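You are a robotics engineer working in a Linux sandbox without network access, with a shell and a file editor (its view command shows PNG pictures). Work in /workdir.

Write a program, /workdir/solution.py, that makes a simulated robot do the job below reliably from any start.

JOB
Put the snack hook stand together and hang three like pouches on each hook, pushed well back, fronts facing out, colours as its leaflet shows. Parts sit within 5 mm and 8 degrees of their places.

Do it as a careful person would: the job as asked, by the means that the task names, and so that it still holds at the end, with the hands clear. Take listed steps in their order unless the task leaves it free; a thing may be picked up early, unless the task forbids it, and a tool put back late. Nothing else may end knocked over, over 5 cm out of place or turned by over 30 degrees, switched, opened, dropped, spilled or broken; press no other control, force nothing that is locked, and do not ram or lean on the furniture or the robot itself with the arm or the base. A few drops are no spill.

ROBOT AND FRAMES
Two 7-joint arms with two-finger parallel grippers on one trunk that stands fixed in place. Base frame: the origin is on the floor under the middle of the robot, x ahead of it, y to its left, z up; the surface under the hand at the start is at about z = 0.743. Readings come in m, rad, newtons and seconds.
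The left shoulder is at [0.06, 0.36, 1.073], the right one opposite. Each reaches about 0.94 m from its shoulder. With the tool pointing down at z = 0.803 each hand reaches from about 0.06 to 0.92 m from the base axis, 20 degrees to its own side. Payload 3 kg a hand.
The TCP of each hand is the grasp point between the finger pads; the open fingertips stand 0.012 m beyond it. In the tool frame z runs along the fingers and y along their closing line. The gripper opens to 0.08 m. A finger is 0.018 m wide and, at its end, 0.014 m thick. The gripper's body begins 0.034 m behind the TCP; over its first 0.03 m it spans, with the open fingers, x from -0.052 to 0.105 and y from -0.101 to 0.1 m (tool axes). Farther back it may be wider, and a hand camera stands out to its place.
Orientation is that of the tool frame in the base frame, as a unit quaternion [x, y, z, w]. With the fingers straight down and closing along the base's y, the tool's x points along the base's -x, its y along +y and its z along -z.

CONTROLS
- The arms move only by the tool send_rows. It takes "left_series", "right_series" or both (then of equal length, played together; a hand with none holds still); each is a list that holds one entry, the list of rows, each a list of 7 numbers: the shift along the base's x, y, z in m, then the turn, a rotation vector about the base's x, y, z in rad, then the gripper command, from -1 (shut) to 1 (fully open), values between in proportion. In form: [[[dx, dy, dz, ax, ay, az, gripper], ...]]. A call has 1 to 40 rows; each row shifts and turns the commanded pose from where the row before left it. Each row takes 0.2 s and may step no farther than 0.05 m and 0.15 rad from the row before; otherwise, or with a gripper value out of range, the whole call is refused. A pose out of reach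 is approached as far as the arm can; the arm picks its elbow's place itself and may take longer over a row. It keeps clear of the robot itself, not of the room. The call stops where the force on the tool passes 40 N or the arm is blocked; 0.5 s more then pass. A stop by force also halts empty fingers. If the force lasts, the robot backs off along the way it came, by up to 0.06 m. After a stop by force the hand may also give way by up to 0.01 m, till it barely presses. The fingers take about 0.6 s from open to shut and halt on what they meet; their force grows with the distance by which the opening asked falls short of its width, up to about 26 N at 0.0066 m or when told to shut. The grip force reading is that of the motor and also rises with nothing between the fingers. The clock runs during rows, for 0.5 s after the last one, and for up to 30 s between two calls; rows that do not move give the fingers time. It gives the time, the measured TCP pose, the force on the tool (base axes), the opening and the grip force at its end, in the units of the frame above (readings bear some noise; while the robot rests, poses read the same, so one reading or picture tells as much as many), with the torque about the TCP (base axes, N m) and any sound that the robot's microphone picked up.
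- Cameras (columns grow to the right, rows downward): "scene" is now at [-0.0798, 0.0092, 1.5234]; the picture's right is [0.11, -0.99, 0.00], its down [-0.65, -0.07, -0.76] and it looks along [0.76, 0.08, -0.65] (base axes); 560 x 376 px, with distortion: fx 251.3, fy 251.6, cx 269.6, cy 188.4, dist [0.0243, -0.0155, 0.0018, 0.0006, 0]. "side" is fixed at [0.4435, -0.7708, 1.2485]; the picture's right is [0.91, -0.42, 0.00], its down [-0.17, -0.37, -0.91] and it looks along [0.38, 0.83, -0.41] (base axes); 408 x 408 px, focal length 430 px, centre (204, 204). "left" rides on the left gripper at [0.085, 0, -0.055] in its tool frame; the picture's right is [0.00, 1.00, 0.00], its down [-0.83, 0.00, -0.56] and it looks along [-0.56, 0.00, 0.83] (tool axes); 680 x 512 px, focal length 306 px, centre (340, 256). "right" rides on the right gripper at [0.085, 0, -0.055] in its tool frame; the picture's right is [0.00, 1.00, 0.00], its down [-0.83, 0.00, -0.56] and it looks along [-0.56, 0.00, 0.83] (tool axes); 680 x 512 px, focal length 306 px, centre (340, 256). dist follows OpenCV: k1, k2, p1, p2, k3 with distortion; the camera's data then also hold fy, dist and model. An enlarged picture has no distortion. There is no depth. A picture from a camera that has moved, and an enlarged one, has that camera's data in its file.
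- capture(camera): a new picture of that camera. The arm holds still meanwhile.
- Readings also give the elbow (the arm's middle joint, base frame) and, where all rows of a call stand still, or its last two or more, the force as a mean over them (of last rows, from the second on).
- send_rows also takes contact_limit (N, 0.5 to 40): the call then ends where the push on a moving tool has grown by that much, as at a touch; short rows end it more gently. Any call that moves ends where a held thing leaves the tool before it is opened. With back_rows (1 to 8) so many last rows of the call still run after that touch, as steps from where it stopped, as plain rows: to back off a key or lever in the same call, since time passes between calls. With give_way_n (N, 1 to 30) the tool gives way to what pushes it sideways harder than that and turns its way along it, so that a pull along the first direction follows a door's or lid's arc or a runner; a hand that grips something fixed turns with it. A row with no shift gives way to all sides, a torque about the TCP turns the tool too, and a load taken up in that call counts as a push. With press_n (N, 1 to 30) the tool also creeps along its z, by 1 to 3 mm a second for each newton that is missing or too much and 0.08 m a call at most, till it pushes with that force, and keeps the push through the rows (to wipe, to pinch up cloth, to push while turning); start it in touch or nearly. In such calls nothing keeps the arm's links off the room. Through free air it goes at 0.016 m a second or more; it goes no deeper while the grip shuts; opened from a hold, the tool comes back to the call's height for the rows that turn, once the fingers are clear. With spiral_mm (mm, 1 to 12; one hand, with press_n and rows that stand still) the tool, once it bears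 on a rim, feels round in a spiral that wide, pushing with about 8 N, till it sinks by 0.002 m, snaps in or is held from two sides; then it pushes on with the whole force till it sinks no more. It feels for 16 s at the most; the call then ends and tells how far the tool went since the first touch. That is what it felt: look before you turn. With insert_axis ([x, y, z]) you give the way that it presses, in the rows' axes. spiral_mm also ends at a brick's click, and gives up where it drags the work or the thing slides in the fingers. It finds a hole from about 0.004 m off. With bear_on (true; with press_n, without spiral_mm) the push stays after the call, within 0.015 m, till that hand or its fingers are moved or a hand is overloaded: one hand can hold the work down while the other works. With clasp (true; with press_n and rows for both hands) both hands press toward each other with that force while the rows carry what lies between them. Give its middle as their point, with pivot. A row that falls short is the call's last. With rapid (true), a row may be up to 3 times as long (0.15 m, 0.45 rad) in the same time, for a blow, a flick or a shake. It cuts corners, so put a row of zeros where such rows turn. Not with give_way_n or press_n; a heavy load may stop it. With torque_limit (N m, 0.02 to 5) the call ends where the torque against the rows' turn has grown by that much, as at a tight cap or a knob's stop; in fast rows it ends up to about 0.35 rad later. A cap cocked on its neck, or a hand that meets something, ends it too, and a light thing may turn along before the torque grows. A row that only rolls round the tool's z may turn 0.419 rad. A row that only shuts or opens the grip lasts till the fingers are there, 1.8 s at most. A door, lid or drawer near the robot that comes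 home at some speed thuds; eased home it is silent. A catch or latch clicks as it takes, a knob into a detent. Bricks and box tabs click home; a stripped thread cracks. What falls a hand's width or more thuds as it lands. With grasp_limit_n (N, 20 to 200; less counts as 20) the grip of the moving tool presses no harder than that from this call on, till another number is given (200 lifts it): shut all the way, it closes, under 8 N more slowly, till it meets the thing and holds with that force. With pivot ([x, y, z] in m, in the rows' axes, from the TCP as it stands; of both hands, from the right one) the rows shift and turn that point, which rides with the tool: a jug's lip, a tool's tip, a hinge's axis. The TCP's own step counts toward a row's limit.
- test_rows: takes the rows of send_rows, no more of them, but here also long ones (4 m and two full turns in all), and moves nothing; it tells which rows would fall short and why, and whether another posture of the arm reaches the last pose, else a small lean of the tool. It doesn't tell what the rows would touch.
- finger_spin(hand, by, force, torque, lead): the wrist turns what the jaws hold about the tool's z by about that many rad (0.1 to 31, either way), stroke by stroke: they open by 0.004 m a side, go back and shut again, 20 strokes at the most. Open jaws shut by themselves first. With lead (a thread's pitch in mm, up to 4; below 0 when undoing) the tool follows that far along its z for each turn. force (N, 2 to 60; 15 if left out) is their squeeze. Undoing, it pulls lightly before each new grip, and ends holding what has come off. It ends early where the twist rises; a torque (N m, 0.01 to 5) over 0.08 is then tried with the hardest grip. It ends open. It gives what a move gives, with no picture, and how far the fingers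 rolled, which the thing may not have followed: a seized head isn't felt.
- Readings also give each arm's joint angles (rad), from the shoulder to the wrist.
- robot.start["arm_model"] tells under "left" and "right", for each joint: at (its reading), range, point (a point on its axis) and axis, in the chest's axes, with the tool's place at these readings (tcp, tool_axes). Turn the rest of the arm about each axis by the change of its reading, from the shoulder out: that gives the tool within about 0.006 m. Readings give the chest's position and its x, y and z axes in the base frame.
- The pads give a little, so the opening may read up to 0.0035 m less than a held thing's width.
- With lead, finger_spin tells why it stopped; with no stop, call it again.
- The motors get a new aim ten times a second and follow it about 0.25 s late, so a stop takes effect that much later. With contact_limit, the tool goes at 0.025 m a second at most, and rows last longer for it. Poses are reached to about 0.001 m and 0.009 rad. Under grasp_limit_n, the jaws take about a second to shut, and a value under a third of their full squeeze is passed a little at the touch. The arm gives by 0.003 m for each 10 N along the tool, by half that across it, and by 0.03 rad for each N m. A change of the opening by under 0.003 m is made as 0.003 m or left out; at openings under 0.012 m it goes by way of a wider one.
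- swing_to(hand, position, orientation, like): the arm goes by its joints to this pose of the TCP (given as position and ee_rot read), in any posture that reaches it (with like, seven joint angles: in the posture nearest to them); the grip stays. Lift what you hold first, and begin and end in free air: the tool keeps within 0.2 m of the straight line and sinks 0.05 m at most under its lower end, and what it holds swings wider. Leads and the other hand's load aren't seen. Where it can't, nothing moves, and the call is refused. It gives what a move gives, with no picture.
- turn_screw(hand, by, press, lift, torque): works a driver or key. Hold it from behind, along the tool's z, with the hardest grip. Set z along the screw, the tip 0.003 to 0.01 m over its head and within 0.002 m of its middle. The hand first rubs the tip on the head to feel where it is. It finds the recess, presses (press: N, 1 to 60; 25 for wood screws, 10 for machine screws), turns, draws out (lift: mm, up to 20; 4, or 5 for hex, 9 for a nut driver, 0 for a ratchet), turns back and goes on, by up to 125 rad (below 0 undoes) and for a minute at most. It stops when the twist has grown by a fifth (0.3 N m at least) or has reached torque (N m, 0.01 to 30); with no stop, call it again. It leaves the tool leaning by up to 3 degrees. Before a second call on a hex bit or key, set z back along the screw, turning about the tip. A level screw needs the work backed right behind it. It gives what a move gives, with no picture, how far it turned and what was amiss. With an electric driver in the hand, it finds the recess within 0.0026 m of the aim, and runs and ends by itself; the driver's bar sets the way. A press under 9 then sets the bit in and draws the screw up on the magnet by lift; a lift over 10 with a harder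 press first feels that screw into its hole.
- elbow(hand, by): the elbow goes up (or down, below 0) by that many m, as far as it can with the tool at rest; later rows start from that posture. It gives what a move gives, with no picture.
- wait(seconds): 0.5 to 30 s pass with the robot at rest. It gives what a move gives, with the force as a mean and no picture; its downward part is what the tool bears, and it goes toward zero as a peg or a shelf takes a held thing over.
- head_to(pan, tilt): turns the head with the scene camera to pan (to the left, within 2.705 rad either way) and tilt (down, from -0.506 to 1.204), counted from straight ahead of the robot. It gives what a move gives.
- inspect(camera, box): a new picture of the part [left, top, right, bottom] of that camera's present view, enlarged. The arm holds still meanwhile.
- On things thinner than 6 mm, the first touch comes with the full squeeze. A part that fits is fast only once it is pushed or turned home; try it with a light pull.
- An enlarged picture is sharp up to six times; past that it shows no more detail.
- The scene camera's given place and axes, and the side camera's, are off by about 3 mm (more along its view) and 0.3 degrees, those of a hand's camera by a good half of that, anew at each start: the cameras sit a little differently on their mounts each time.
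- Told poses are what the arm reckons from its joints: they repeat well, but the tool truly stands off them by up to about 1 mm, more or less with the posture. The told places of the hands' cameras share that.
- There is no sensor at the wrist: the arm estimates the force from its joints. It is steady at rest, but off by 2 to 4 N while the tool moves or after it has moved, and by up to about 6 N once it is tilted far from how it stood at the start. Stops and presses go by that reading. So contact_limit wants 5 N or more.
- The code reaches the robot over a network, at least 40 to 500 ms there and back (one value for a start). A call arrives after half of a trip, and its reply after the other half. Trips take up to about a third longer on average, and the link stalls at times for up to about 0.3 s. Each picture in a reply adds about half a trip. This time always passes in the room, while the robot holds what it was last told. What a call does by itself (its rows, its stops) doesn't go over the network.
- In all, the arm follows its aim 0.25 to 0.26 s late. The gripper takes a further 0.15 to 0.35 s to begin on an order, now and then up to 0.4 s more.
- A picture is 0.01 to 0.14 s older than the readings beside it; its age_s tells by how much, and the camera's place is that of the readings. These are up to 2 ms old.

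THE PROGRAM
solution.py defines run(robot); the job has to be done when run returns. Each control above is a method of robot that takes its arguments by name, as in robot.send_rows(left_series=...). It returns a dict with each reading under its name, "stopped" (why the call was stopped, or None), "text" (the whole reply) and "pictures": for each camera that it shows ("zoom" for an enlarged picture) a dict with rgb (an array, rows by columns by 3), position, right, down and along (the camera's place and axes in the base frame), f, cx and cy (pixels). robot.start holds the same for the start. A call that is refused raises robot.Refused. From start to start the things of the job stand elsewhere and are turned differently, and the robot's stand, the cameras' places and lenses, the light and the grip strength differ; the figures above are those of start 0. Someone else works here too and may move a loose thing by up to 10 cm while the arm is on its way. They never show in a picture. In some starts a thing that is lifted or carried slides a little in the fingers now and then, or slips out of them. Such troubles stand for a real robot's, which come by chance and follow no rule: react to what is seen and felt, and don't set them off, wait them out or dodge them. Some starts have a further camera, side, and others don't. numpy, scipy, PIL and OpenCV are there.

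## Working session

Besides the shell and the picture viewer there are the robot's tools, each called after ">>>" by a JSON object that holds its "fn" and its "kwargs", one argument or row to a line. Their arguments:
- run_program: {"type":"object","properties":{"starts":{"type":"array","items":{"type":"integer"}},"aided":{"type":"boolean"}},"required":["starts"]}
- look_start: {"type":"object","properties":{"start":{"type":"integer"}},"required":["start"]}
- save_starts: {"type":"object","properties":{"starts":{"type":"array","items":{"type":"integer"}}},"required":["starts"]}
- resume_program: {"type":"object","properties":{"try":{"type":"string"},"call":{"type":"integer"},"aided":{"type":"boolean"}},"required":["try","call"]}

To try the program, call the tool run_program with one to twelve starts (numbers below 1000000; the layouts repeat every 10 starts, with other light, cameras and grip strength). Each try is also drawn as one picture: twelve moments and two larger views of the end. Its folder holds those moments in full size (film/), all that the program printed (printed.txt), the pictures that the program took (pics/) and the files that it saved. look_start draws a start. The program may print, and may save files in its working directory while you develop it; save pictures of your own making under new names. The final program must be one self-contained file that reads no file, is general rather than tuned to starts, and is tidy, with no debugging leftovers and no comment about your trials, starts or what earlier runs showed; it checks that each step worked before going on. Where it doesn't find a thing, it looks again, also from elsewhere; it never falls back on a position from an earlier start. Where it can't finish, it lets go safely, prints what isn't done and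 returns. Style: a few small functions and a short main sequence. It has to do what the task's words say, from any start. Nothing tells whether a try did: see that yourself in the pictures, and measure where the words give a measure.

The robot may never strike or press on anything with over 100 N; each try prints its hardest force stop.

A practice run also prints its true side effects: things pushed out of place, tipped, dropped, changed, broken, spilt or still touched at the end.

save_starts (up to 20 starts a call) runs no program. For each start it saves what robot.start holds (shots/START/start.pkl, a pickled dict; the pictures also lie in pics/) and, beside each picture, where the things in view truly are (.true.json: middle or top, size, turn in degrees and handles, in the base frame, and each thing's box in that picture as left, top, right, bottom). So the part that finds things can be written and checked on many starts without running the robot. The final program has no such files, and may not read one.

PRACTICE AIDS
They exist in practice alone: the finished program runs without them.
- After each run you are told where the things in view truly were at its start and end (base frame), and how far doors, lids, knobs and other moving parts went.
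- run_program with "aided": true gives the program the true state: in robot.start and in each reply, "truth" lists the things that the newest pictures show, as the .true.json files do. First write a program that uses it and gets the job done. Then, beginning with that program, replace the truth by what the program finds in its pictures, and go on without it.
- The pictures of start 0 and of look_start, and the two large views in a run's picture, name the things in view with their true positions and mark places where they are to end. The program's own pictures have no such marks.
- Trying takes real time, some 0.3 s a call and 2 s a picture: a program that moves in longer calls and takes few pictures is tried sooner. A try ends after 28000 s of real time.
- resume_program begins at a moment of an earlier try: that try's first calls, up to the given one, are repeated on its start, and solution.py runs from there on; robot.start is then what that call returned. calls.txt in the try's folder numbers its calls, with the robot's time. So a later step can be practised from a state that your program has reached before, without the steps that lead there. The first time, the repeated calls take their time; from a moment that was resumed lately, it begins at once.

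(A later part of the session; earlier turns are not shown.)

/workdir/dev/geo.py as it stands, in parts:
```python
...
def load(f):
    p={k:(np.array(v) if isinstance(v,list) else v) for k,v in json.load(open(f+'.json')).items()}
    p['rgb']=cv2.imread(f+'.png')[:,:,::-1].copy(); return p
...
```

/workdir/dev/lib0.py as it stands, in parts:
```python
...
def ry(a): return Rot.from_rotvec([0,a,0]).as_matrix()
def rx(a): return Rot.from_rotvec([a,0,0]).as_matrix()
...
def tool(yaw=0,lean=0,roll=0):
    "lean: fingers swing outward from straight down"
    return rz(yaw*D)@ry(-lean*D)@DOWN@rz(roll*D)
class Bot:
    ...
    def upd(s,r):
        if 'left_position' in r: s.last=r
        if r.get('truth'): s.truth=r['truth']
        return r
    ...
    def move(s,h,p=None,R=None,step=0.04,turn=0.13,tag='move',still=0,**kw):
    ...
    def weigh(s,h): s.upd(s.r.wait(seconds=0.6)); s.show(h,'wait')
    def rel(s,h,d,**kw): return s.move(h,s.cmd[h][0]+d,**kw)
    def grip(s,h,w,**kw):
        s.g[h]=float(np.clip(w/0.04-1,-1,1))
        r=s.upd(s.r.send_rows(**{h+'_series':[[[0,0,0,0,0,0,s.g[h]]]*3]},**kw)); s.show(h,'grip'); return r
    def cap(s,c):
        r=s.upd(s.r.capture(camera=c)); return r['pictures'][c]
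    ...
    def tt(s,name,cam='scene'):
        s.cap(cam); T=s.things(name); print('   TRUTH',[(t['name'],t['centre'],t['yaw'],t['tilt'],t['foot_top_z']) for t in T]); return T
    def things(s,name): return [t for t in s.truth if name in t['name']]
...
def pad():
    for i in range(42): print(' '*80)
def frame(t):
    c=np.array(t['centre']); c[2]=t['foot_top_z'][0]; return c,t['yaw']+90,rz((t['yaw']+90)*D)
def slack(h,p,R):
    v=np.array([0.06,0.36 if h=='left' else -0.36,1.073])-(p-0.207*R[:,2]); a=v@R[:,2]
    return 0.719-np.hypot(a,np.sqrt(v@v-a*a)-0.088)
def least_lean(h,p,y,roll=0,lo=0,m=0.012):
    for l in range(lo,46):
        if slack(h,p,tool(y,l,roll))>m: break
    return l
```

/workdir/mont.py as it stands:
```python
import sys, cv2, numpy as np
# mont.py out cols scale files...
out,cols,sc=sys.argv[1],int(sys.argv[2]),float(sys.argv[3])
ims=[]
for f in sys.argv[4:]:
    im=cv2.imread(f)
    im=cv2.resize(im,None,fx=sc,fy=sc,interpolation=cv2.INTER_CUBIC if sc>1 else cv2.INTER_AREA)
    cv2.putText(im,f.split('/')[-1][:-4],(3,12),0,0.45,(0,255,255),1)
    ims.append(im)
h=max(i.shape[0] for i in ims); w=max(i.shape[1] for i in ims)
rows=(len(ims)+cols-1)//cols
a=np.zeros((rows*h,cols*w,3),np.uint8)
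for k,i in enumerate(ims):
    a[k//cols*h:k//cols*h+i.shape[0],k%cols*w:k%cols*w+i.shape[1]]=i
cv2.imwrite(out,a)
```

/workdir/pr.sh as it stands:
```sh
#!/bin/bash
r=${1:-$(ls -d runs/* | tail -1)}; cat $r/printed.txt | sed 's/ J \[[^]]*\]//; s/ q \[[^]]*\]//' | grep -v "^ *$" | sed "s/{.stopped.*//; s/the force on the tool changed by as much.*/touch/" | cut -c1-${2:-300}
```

View /workdir/v/a.png

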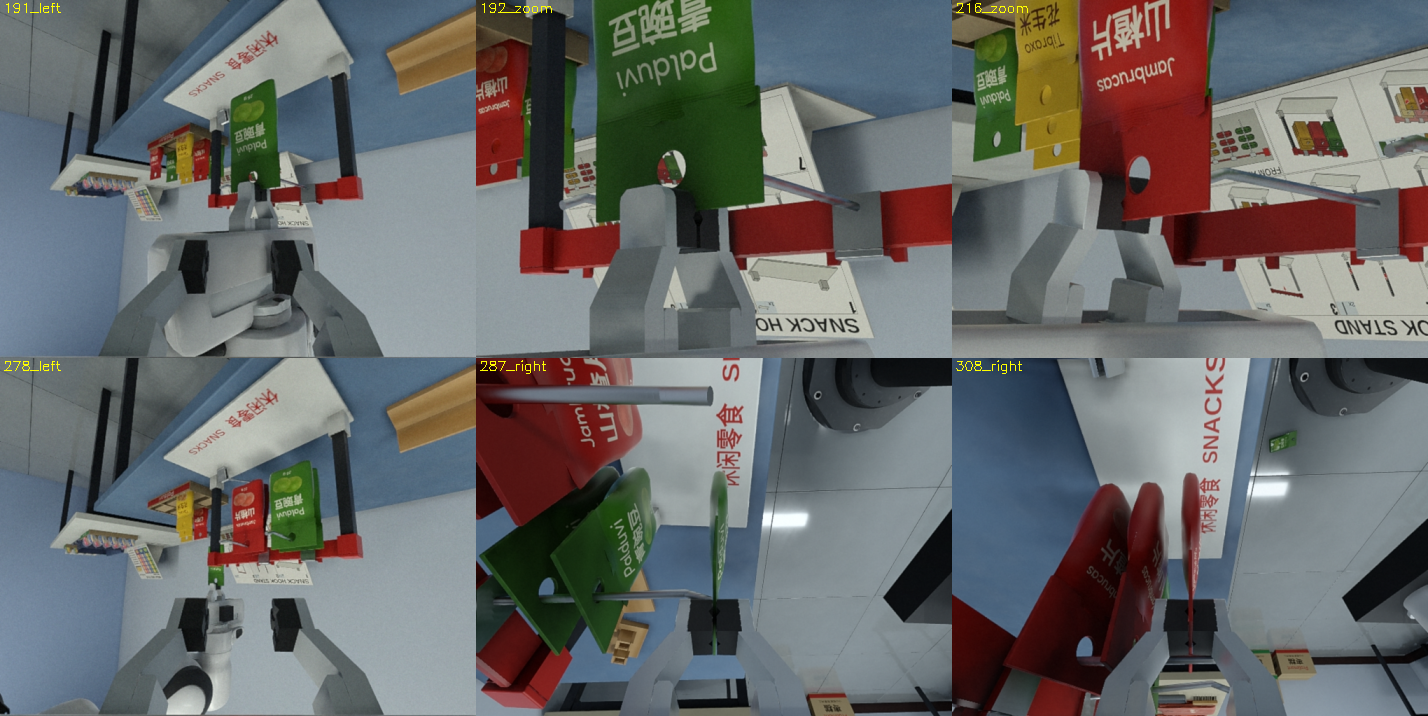

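```bash
cd /workdir && cat > dev/e9.py <<'E'
def run(robot):
    b=Bot(robot)
    b.move('right',[0.5,-0.4,1.1],tool(0)); b.move('left',[0.55,0.36,1.1],tool(0))
    b.cap('right'); T=list(b.truth); b.cap('left'); T+=b.things('bar')
    g=lambda n:[t for t in T if n in t['name']]
    bc,by,Rr=frame(g('bar')[0]); h='left'
    P=bc+[0,0,0.040]
    l=least_lean(h,P,by,180,lo=10,m=0.004); print('lean',l,slack(h,P,tool(by,l,180)))
    R=tool(by,l,180)
    b.move(h,[0.65,0.3,1.05],tool(-90)); b.move(h,[0.7,0.3,1.05],tool(-170)); b.grip(h,0.052)
    b.move(h,P+[-0.04,0,0.2],R); b.move(h,P+[-0.01,0,0.04],R); b.cap(h); b.move(h,P+[0,0,0.008],R,step=0.01)
    b.move(h,P-[0,0,0.006],R,step=0.002,contact_limit=5); b.tt('bar',h)
    b.rel(h,[0,0,0.001]); b.grip(h,0); b.tt('bar',h)
    b.rel(h,[-0.005,0,0.03],step=0.006); b.tt('bar',h); b.weigh(h)
    b.move(h,P+[-0.05,0,0.07],tool(by,l,180)); b.upd(robot.wait(seconds=10)); b.tt('bar',h)
    b.move(h,P+[-0.01,0,0.01]); b.move(h,P+[-0.01,0,-0.005],step=0.002,contact_limit=5); b.grip(h,0.052); b.rel(h,[-0.03,0,0.2]); b.tt('bar',h)
    h='right'
    b.move(h,[0.6,-0.4,1.1],tool(90))
    ps=sorted(g('pouch'),key=lambda t:-np.hypot(t['centre'][0]-0.06,t['centre'][1]+0.36))
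    for t,(side,fwd) in zip(ps,((15,12),(0,12),(0,18))):
        pc,py,Rp=frame(t)
        R=Rp@ry(-fwd*D)@rx(side*D)@tool(90); P=pc+[0,0,0.1075]-R[:,2]*0.012
        print('slack',slack(h,P,R),t)
        b.grip(h,0.016)
        b.move(h,P+[-0.02,0,0.1],R); b.cap(h); b.move(h,P+[0,0,0.03],R); b.cap(h); b.move(h,P,R,step=0.01); b.grip(h,0)
        b.cap(h); print([u for u in b.things('pouch') if np.linalg.norm(np.subtract(u['centre'],t['centre'])[:2])<0.03])
        for i in range(3): b.rel(h,[-0.003,0,0.012],step=0.004)
        b.cap(h); print([(u['centre'],u['tilt']) for u in b.things('pouch')])
        b.move(h,P+[-0.01,0,0.04],Rp@rx(side*D)@tool(90)); b.move(h,P,R,step=0.005,contact_limit=6); b.grip(h,0.016); b.rel(h,[0,0,0.05])
    pad()
E
cat dev/lib0.py dev/e9.py > solution.py
```

```text
(no output)
```

>>> {"fn": "run_program", "kwargs": {
  "starts": [1,3,9],
  "aided": true
}}

```text
start 1: the program ran to its end; ended at 104 s after 76 calls; force stops 0; side effects: none; picture: runs/013_start1/film.png
truly, at the start (base frame, m): hook stand base middle [0.783, 0.034, 0.751], turned -93.0 degrees; square upright middle [0.74, 0.528, 0.844], turned -64.0 degrees; square upright middle [0.767, 0.474, 0.844], turned -64.0 degrees; cross bar middle [0.923, 0.383, 0.748], turned -68.0 degrees; display hook middle [0.765, 0.353, 0.765], turned -121.0 degrees; pea snack pouch middle [0.745, -0.285, 0.793], turned -101.0 degrees; pea snack pouch middle [0.785, -0.368, 0.793], turned -101.0 degrees; pea snack pouch middle [0.868, -0.236, 0.793], turned -101.0 degrees; display hook middle [0.739, 0.31, 0.765], turned -121.0 degrees; haw sweet pouch middle [0.731, -0.357, 0.793], turned -101.0 degrees; haw sweet pouch middle [0.814, -0.225, 0.793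], turned -101.0 degrees; haw sweet pouch middle [0.853, -0.307, 0.793], turned -101.0 degrees; display hook middle [0.713, 0.267, 0.765], turned -121.0 degrees; peanut snack pouch middle [0.76, -0.214, 0.793], turned -101.0 degrees; peanut snack pouch middle [0.799, -0.296, 0.793], turned -101.0 degrees; peanut snack pouch middle [0.839, -0.379, 0.793], turned -101.0 degrees
truly, at the end (base frame, m): hook stand base middle [0.783, 0.034, 0.751], turned -93.0 degrees; square upright middle [0.74, 0.528, 0.844], turned -64.0 degrees; square upright middle [0.767, 0.474, 0.844], turned -64.0 degrees; cross bar middle [0.915, 0.384, 0.748], turned -68.0 degrees; display hook middle [0.765, 0.353, 0.765], turned -121.0 degrees; pea snack pouch middle [0.761, -0.282, 0.793], turned -104.0 degrees; pea snack pouch middle [0.794, -0.368, 0.793], turned -105.0 degrees; pea snack pouch middle [0.847, -0.233, 0.807], turned -105.0 degrees; display hook middle [0.739, 0.31, 0.765], turned -121.0 degrees; haw sweet pouch middle [0.742, -0.351, 0.793], turned -105.0 degrees; haw sweet pouch middle [0.829, -0.226, 0.793], turned -104.0 degrees; haw sweet pouch middle [0.866, -0.314, 0.793], turned -105.0 degrees; display hook middle [0.713, 0.267, 0.765], turned -121.0 degrees; peanut snack pouch middle [0.78, -0.212, 0.793], turned -104.0 degrees; peanut snack pouch middle [0.813, -0.297, 0.793], turned -104.0 degrees; peanut snack pouch middle [0.848, -0.385, 0.793], turned -104.0 degrees

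start 3: the program ran to its end; ended at 101 s after 76 calls; force stops 0; side effects: none; picture: runs/013_start3/film.png
truly, at the start (base frame, m): hook stand base middle [0.815, 0.141, 0.756], turned -82.0 degrees; square upright middle [0.657, 0.585, 0.849], turned -111.0 degrees; square upright middle [0.636, 0.53, 0.849], turned -111.0 degrees; cross bar middle [0.947, 0.402, 0.753], turned -101.0 degrees; display hook middle [0.579, 0.415, 0.77], turned -72.0 degrees; pea snack pouch middle [0.694, -0.189, 0.798], turned -73.0 degrees; pea snack pouch middle [0.768, -0.243, 0.798], turned -73.0 degrees; pea snack pouch middle [0.779, -0.087, 0.798], turned -73.0 degrees; display hook middle [0.594, 0.368, 0.77], turned -72.0 degrees; haw sweet pouch middle [0.715, -0.259, 0.798], turned -73.0 degrees; haw sweet pouch middle [0.726, -0.103, 0.798], turned -73.0 degrees; haw sweet pouch middle [0.8, -0.157, 0.798], turned -73.0 degrees; display hook middle [0.61, 0.32, 0.77], turned -72.0 degrees; peanut snack pouch middle [0.673, -0.119, 0.798], turned -73.0 degrees; peanut snack pouch middle [0.747, -0.173, 0.798], turned -73.0 degrees; peanut snack pouch middle [0.82, -0.227, 0.798], turned -73.0 degrees
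truly, at the end (base frame, m): hook stand base middle [0.815, 0.141, 0.756], turned -82.0 degrees; square upright middle [0.657, 0.585, 0.849], turned -111.0 degrees; square upright middle [0.636, 0.53, 0.849], turned -111.0 degrees; cross bar middle [0.937, 0.401, 0.753], turned -101.0 degrees; display hook middle [0.579, 0.415, 0.77], turned -72.0 degrees; pea snack pouch middle [0.707, -0.19, 0.798], turned -69.0 degrees; pea snack pouch middle [0.784, -0.239, 0.798], turned -69.0 degrees; pea snack pouch middle [0.786, -0.082, 0.798], turned -69.0 degrees; display hook middle [0.594, 0.368, 0.77], turned -72.0 degrees; haw sweet pouch middle [0.732, -0.257, 0.798], turned -69.0 degrees; haw sweet pouch middle [0.734, -0.102, 0.798], turned -69.0 degrees; haw sweet pouch middle [0.809, -0.152, 0.798], turned -69.0 degrees; display hook middle [0.61, 0.32, 0.77], turned -72.0 degrees; peanut snack pouch middle [0.682, -0.121, 0.798], turned -69.0 degrees; peanut snack pouch middle [0.759, -0.171, 0.798], turned -69.0 degrees; peanut snack pouch middle [0.821, -0.225, 0.816], turned -73.0 degrees

start 9: the program ran to its end; ended at 115 s after 76 calls; force stops 0; side effects: none; picture: runs/013_start9/film.png
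truly, at the start (base frame, m): hook stand base middle [0.781, 0.002, 0.755], turned -98.0 degrees; square upright middle [0.688, 0.448, 0.848], turned -99.0 degrees; square upright middle [0.679, 0.388, 0.848], turned -99.0 degrees; cross bar middle [0.909, 0.331, 0.752], turned -99.0 degrees; display hook middle [0.756, 0.319, 0.769], turned -87.0 degrees; pea snack pouch middle [0.768, -0.332, 0.797], turned -113.0 degrees; pea snack pouch middle [0.788, -0.421, 0.797], turned -114.0 degrees; pea snack pouch middle [0.898, -0.309, 0.797], turned -113.0 degrees; display hook middle [0.758, 0.269, 0.769], turned -87.0 degrees; haw sweet pouch middle [0.738, -0.398, 0.797], turned -113.0 degrees; haw sweet pouch middle [0.847, -0.287, 0.797], turned -113.0 degrees; haw sweet pouch middle [0.868, -0.376, 0.797], turned -113.0 degrees; display hook middle [0.76, 0.219, 0.769], turned -87.0 degrees; peanut snack pouch middle [0.797, -0.265, 0.797], turned -113.0 degrees; peanut snack pouch middle [0.818, -0.354, 0.797], turned -113.0 degrees; peanut snack pouch middle [0.839, -0.443, 0.797], turned -114.0 degrees
truly, at the end (base frame, m): hook stand base middle [0.781, 0.002, 0.755], turned -98.0 degrees; square upright middle [0.688, 0.448, 0.848], turned -99.0 degrees; square upright middle [0.679, 0.388, 0.848], turned -99.0 degrees; cross bar middle [0.9, 0.331, 0.752], turned -99.0 degrees; display hook middle [0.756, 0.319, 0.769], turned -87.0 degrees; pea snack pouch middle [0.79, -0.334, 0.797], turned -117.0 degrees; pea snack pouch middle [0.804, -0.425, 0.797], turned -117.0 degrees; pea snack pouch middle [0.884, -0.303, 0.788], turned -117.0 degrees; display hook middle [0.758, 0.269, 0.769], turned -87.0 degrees; haw sweet pouch middle [0.756, -0.398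, 0.797], turned -117.0 degrees; haw sweet pouch middle [0.837, -0.279, 0.812], turned -117.0 degrees; haw sweet pouch middle [0.887, -0.386, 0.797], turned -117.0 degrees; display hook middle [0.76, 0.219, 0.769], turned -87.0 degrees; peanut snack pouch middle [0.821, -0.268, 0.797], turned -116.0 degrees; peanut snack pouch middle [0.838, -0.36, 0.797], turned -117.0 degrees; peanut snack pouch middle [0.853, -0.45, 0.797], turned -117.0 degrees
```

```bash
cd /workdir && for s in 1 3; do ./pr.sh runs/013_start$s 600 | sed "s/ T \[[^]]*\]//; s/{'hardest.*//; s/'size'.*'yaw'/yaw/; s/'box.*//" | cut -c1-190 | sed -n '3p;10,24p;26,37p' ; echo; done;  p=runs/013_start1/pics; ls $p | grep png | tr '\n' ' '
```

```text
lean 26 0.0046618023119525676
move t 19.1 left p [0.9229, 0.3833, 0.772] F [-2.1, -0.1, 0.5] w 0.0519 0.0 STOP stopped in row 8 (left hand): touch
   TRUTH [('cross bar', [0.924, 0.383, 0.748], -68.0, 0, [0.732, 0.764])]
move t 20.1 left p [0.9218, 0.3834, 0.7726] F [-2.5, 0.9, -0.1] w 0.0519 0.0   
grip t 22.2 left p [0.9221, 0.3835, 0.7725] F [-1.4, 2.0, 1.2] w 0.0345 35.8   
   TRUTH [('cross bar', [0.924, 0.384, 0.748], -68.0, 0, [0.732, 0.764])]
move t 24.3 left p [0.9175, 0.3836, 0.8035] F [-2.1, -0.4, 1.6] w 0.0345 35.9   
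   TRUTH [('cross bar', [0.919, 0.384, 0.778], -68.0, 0, [0.762, 0.794])]
wait t 25.7 left p [0.9174, 0.3837, 0.803] F [-2.3, -0.8, 0.9] w 0.0345 35.8   
move t 26.8 left p [0.8725, 0.3834, 0.8416] F [-0.8, 0.6, -0.2] w 0.0345 35.8   
   TRUTH [('cross bar', [0.874, 0.383, 0.817], -68.0, 0, [0.801, 0.833])]
move t 38.8 left p [0.9119, 0.3838, 0.7818] F [-0.6, -0.5, -0.2] w 0.0345 36.1   
move t 41.0 left p [0.9131, 0.3834, 0.7727] F [-0.4, -0.1, 0.5] w 0.0345 36.1 STOP stopped in row 8 (left hand): touch
grip t 42.7 left p [0.9131, 0.3835, 0.7727] F [-0.3, 0.0, 0.8] w 0.0526 0.1   
move t 44.7 left p [0.8824, 0.3834, 0.9719] F [-2.1, -0.4, 0.6] w 0.0526 0.0   
   TRUTH [('cross bar', [0.915, 0.384, 0.748], -68.0, 0, [0.732, 0.764])]
slack 0.044335962126875184 {'name': 'pea snack pouch', 'centre': [0.868, -0.236, 0.793], yaw: -101.0, 'tilt': 0, 'foot_top_z': [0.736, 0.85]}
grip t 50.3 right p [0.6007, -0.3999, 1.0998] F [0.6, 0.2, -0.2] w 0.0165 0.1   
move t 52.9 right p [0.8447, -0.2388, 0.9544] F [3.1, 1.1, 0.4] w 0.0165 0.1   
move t 54.1 right p [0.8652, -0.2382, 0.8854] F [3.1, 0.2, 3.3] w 0.0165 0.0   
move t 55.9 right p [0.8653, -0.2384, 0.8542] F [2.9, -0.3, 1.7] w 0.0165 0.1   
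grip t 57.5 right p [0.8653, -0.2384, 0.8542] F [2.5, -0.8, 2.5] w 0.0018 35.8   
[{'name': 'pea snack pouch', 'centre': [0.877, -0.238, 0.793], yaw: -101.0, 'tilt': 12, 'foot_top_z': [0.735, 0.851]}]
move t 59.2 right p [0.8621, -0.238, 0.8663] F [0.8, -0.9, 0.6] w 0.0018 36.1   
move t 60.6 right p [0.8587, -0.2392, 0.8789] F [1.7, -0.6, 0.3] w 0.0018 36.2   
move t 62.1 right p [0.8564, -0.2384, 0.8907] F [2.1, 1.4, 1.7] w 0.0018 35.9   
[([0.767, -0.283, 0.793], 8), ([0.8, -0.37, 0.793], 7), ([0.868, -0.238, 0.83], 12), ([0.742, -0.351, 0.793], 0), ([0.833, -0.227, 0.793], 0), ([0.866, -0.313, 0.793], 0), ([0.784, -0.213, 0
move t 63.4 right p [0.8544, -0.2391, 0.8948] F [1.6, 1.3, 1.6] w 0.0018 35.6   

lean 42 0.004601827132463598
move t 19.1 left p [0.9475, 0.4025, 0.7787] F [-0.4, -0.8, 2.5] w 0.0519 0.0 STOP stopped in row 7 (left hand): touch
   TRUTH [('cross bar', [0.948, 0.402, 0.753], -101.0, 0, [0.737, 0.769])]
move t 20.0 left p [0.9475, 0.4026, 0.7798] F [-0.5, -0.7, 1.0] w 0.0521 0.0   
grip t 21.5 left p [0.9474, 0.4024, 0.7797] F [0.0, -0.6, 1.1] w 0.0347 22.1   
   TRUTH [('cross bar', [0.948, 0.401, 0.753], -101.0, 0, [0.737, 0.769])]
move t 23.4 left p [0.9418, 0.4019, 0.809] F [1.0, 0.3, -2.5] w 0.0347 21.8   
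   TRUTH [('cross bar', [0.942, 0.401, 0.782], -101.0, 0, [0.766, 0.798])]
wait t 24.7 left p [0.9419, 0.4019, 0.8094] F [0.8, 0.5, -2.4] w 0.0347 22.4   
move t 25.9 left p [0.8963, 0.4017, 0.8468] F [1.2, -0.1, -2.8] w 0.0347 21.9   
   TRUTH [('cross bar', [0.897, 0.401, 0.82], -101.0, 0, [0.804, 0.836])]
move t 37.8 left p [0.9365, 0.4017, 0.787] F [0.5, -0.2, -1.6] w 0.0347 22.2   
move t 39.7 left p [0.9361, 0.402, 0.7798] F [0.7, 0.1, 0.9] w 0.0347 21.7 STOP stopped in row 7 (left hand): touch
grip t 41.3 left p [0.9361, 0.402, 0.7798] F [0.0, 0.7, -0.2] w 0.0517 0.0   
move t 43.2 left p [0.906, 0.4014, 0.9798] F [0.0, 0.2, -0.9] w 0.0517 0.1   
   TRUTH [('cross bar', [0.937, 0.401, 0.753], -101.0, 0, [0.737, 0.769])]
slack 0.06794308015838779 {'name': 'peanut snack pouch', 'centre': [0.82, -0.227, 0.798], yaw: -73.0, 'tilt': 0, 'foot_top_z': [0.741, 0.855]}
grip t 49.0 right p [0.5995, -0.3996, 1.1002] F [-1.3, 0.7, 0.0] w 0.0158 0.0   
move t 51.2 right p [0.7982, -0.2302, 0.9606] F [0.4, -0.2, -0.5] w 0.0158 0.1   
move t 52.5 right p [0.8185, -0.2297, 0.8905] F [1.3, -0.5, 1.2] w 0.0158 0.0   
move t 54.0 right p [0.8181, -0.2304, 0.8603] F [2.6, -1.3, 2.1] w 0.0158 0.0   
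grip t 55.5 right p [0.8182, -0.2304, 0.8606] F [2.5, -1.2, 3.3] w 0.0019 22.0   
[{'name': 'peanut snack pouch', 'centre': [0.829, -0.224, 0.799], yaw: -73.0, 'tilt': 12, 'foot_top_z': [0.741, 0.857]}]
move t 57.0 right p [0.8151, -0.2301, 0.872] F [-1.3, -1.9, 0.0] w 0.0019 21.7   
move t 58.4 right p [0.8121, -0.2308, 0.8842] F [2.2, -2.9, -0.7] w 0.0019 22.5   
move t 59.8 right p [0.8084, -0.2302, 0.8966] F [-0.9, -1.5, -0.9] w 0.0017 22.4   
[([0.707, -0.19, 0.798], 0), ([0.784, -0.239, 0.798], 0), ([0.785, -0.083, 0.798], 0), ([0.732, -0.257, 0.798], 0), ([0.734, -0.102, 0.798], 0), ([0.81, -0.152, 0.798], 0), ([0.682, -0.121, 
move t 61.0 right p [0.8079, -0.2303, 0.9] F [1.3, -3.0, -0.4] w 0.0019 22.2   

000_left.png 000_right.png 000_scene.png 000_side.png 003_right.png 004_left.png 012_left.png 016_left.png 019_left.png 022_left.png 027_left.png 033_left.png 038_right.png 041_right.png 044_right.png 049_right.png 057_right.png 060_right.png 063_right.png 068_right.png 077_right.png 079_right.png 082_right.png 087_right.png 
```

```bash
cd /workdir && python mont.py v/a.png 5 0.45 $(for s in 0 1 2 3 5 6 7 9 11 13 14 16 17 18 19; do echo shots/$s/pics/000_left.png; done); python - <<'E'
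import pickle
for s in range(20):
    d=pickle.load(open(f'/workdir/shots/{s}/start.pkl','rb'))
    import numpy as np
    from scipy.spatial.transform import Rotation as Rot
    o=[]
    for h in('left','right'):
        p=d['pictures'][h]; R=Rot.from_quat(d[h+'_ee_rot']).as_matrix()
        o+=[round(p['f']),p['rgb'].shape[:2],np.round(R.T@(np.array(p['position'])-d[h+'_position']),4),np.round(R.T@p['along'],3),np.round(d[h+'_position'],2)]
    print(s,*o)
E
```

```text
0 306 (512, 680) [ 0.0862 -0.0002 -0.0553] [-0.563 -0.002  0.827] [0.62 0.29 1.02] 306 (512, 680) [ 0.0842  0.0012 -0.054 ] [-0.563 -0.002  0.826] [ 0.66 -0.2   1.  ]
1 306 (512, 680) [ 0.0861 -0.     -0.0558] [-0.562 -0.     0.827] [0.53 0.22 0.98] 306 (512, 680) [ 0.0844  0.0013 -0.0539] [-0.562  0.     0.827] [ 0.64 -0.25  1.07]
2 306 (512, 680) [ 0.086  -0.0003 -0.0557] [-0.562  0.001  0.827] [0.55 0.14 1.01] 306 (512, 680) [ 0.0844  0.0012 -0.0542] [-0.562  0.     0.827] [ 0.5  -0.3   1.06]
3 306 (512, 680) [ 0.0864 -0.0004 -0.0561] [-0.561  0.001  0.828] [0.49 0.25 1.06] 306 (512, 680) [ 0.0845  0.0015 -0.0542] [-0.562  0.001  0.828] [ 0.38 -0.63  1.02]
4 306 (512, 680) [ 0.0863 -0.0004 -0.0553] [-0.562  0.     0.828] [0.57 0.31 1.03] 306 (512, 680) [ 0.0845  0.0015 -0.0545] [-0.561  0.     0.828] [ 0.55 -0.24  1.03]
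5 306 (512, 680) [ 0.0863  0.     -0.0556] [-0.563  0.002  0.826] [0.56 0.19 1.04] 306 (512, 680) [ 0.0844  0.0018 -0.0541] [-0.563  0.002  0.827] [ 0.63 -0.21  1.08]
6 306 (512, 680) [ 0.0865 -0.0001 -0.0556] [-0.562 -0.     0.827] [0.55 0.24 1.05] 306 (512, 680) [ 0.0845  0.0015 -0.0542] [-0.562 -0.     0.827] [ 0.52 -0.32  0.98]
7 306 (512, 680) [ 0.0863  0.     -0.0556] [-0.561 -0.001  0.828] [0.67 0.19 0.98] 306 (512, 680) [ 0.0845  0.0014 -0.0541] [-0.562 -0.     0.827] [ 0.35 -0.67  1.05]
8 306 (512, 680) [ 0.0866 -0.0002 -0.0556] [-0.563 -0.002  0.827] [0.56 0.15 1.01] 306 (512, 680) [ 0.0843  0.0012 -0.0541] [-0.563 -0.001  0.826] [ 0.33 -0.68  1.04]
9 306 (512, 680) [ 0.0863 -0.0004 -0.0556] [-0.562  0.     0.827] [0.6  0.19 1.05] 306 (512, 680) [ 0.0843  0.0013 -0.0543] [-0.562  0.001  0.827] [ 0.33 -0.68  1.04]
10 306 (512, 680) [ 0.0862 -0.0002 -0.0556] [-0.563 -0.001  0.826] [0.6  0.3  0.98] 306 (512, 680) [ 0.0845  0.0012 -0.054 ] [-0.562 -0.     0.827] [ 0.46 -0.72  0.98]
11 306 (512, 680) [ 0.0864 -0.0004 -0.0556] [-0.562  0.001  0.827] [0.59 0.15 1.03] 306 (512, 680) [ 0.0846  0.0014 -0.0542] [-0.562  0.     0.827] [ 0.44 -0.27  1.  ]
12 306 (512, 680) [ 0.0865 -0.0004 -0.0557] [-0.562 -0.001  0.827] [0.6  0.23 1.06] 306 (512, 680) [ 0.0848  0.0013 -0.0542] [-0.563 -0.001  0.827] [ 0.45 -0.26  0.99]
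13 306 (512, 680) [ 0.0863 -0.0006 -0.0555] [-0.563 -0.     0.827] [0.51 0.25 1.06] 306 (512, 680) [ 0.0846  0.0012 -0.0541] [-0.563 -0.     0.827] [ 0.65 -0.25  1.05]
14 306 (512, 680) [ 0.0865 -0.0003 -0.0557] [-0.562  0.002  0.827] [0.51 0.21 1.03] 306 (512, 680) [ 0.0842  0.0014 -0.0545] [-0.56   0.003  0.828] [ 0.64 -0.25  1.07]
15 306 (512, 680) [ 0.0866 -0.0002 -0.0555] [-0.562 -0.001  0.827] [0.48 0.19 1.05] 306 (512, 680) [ 0.0844  0.0011 -0.0542] [-0.563 -0.     0.826] [ 0.37 -0.64  1.03]
16 306 (512, 680) [ 0.0862 -0.0002 -0.0557] [-0.562  0.     0.827] [0.57 0.24 1.09] 306 (512, 680) [ 0.0844  0.0015 -0.0541] [-0.563  0.001  0.827] [ 0.61 -0.35  1.07]
17 306 (512, 680) [ 0.0861 -0.0002 -0.0558] [-0.562 -0.002  0.827] [0.49 0.21 1.07] 306 (512, 680) [ 0.0844  0.0015 -0.0542] [-0.561 -0.001  0.828] [ 0.35 -0.67  1.02]
18 306 (512, 680) [ 0.0864 -0.0001 -0.0554] [-0.562  0.     0.828] [0.55 0.1  1.  ] 306 (512, 680) [ 0.0843  0.0011 -0.054 ] [-0.562  0.001  0.827] [ 0.33 -0.68  1.02]
19 306 (512, 680) [ 0.0863 -0.0003 -0.0556] [-0.563 -0.001  0.826] [0.52 0.13 1.02] 306 (512, 680) [ 0.0844  0.0014 -0.0543] [-0.563 -0.     0.826] [ 0.55 -0.28  1.09]
```

View /workdir/v/a.png

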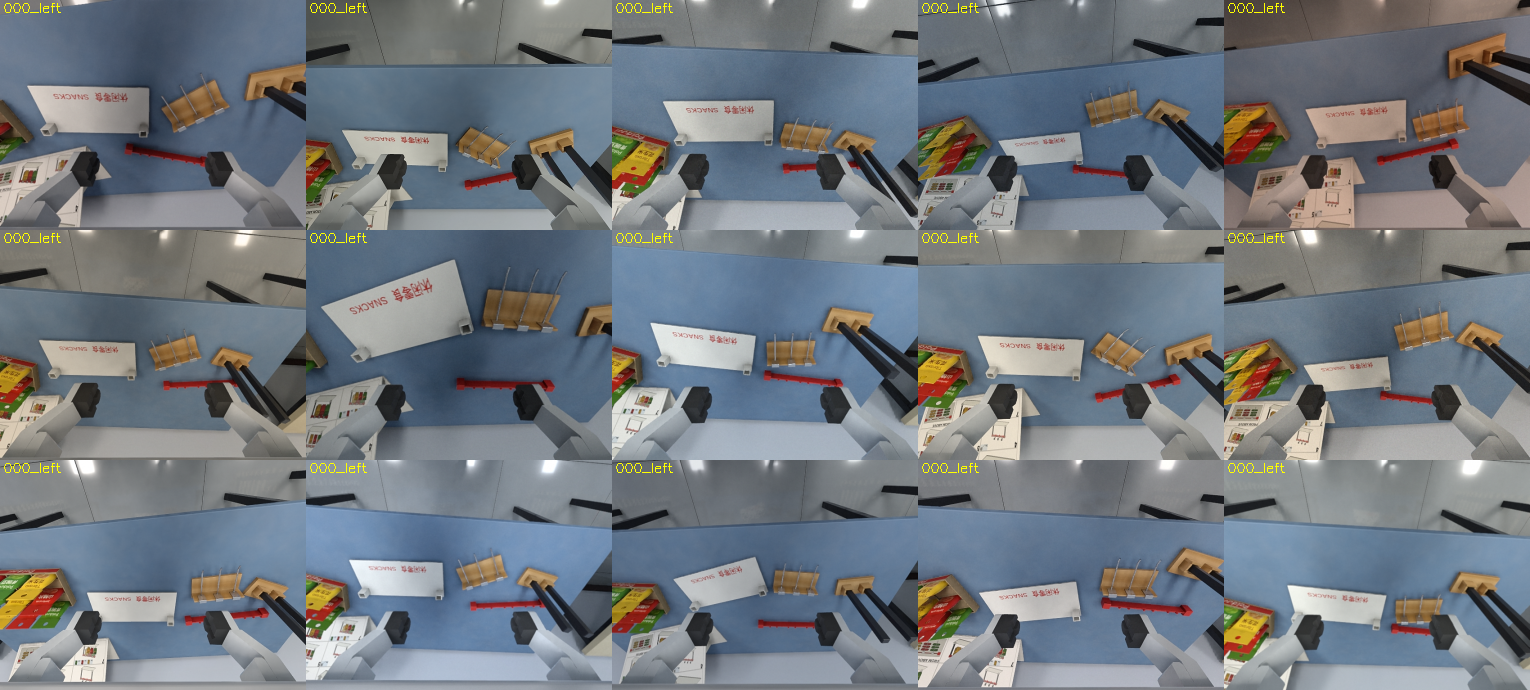

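```bash
cd /workdir && python - <<'E'
import cv2,numpy as np
rows=[]
for s,h in((0,'left'),(7,'left'),(14,'left'),(3,'right'),(9,'right')):
    im=cv2.imread(f'shots/{s}/pics/000_{h}.png')
    rows.append(cv2.resize(np.vstack([im[325:440,140:240],im[325:440,440:540]]),None,fx=3,fy=3,interpolation=cv2.INTER_CUBIC))
cv2.imwrite('v/a.png',np.hstack(rows))
E
```

```text
(no output)
```

View /workdir/v/a.png

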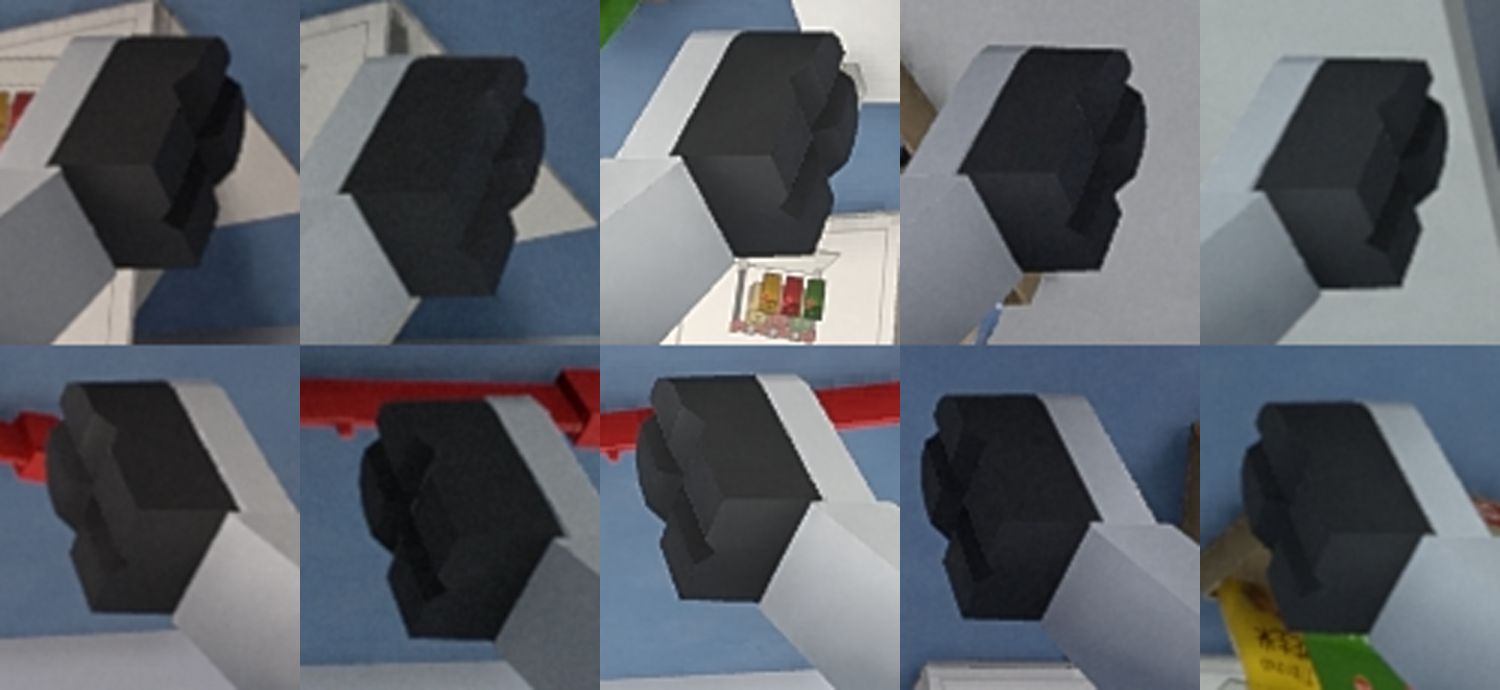

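```bash
cd /workdir && python - <<'E'
import cv2
im=cv2.imread('shots/7/pics/000_left.png'); cv2.imwrite('v/b.png',cv2.resize(im[60:260,360:626],(680,512),interpolation=cv2.INTER_CUBIC))
E
p=runs/013_start1/pics; python mont.py v/a.png 3 0.75 v/b.png $p/003_right.png $p/004_left.png $p/012_left.png $p/038_right.png $p/041_right.png
```

```text
(no output)
```

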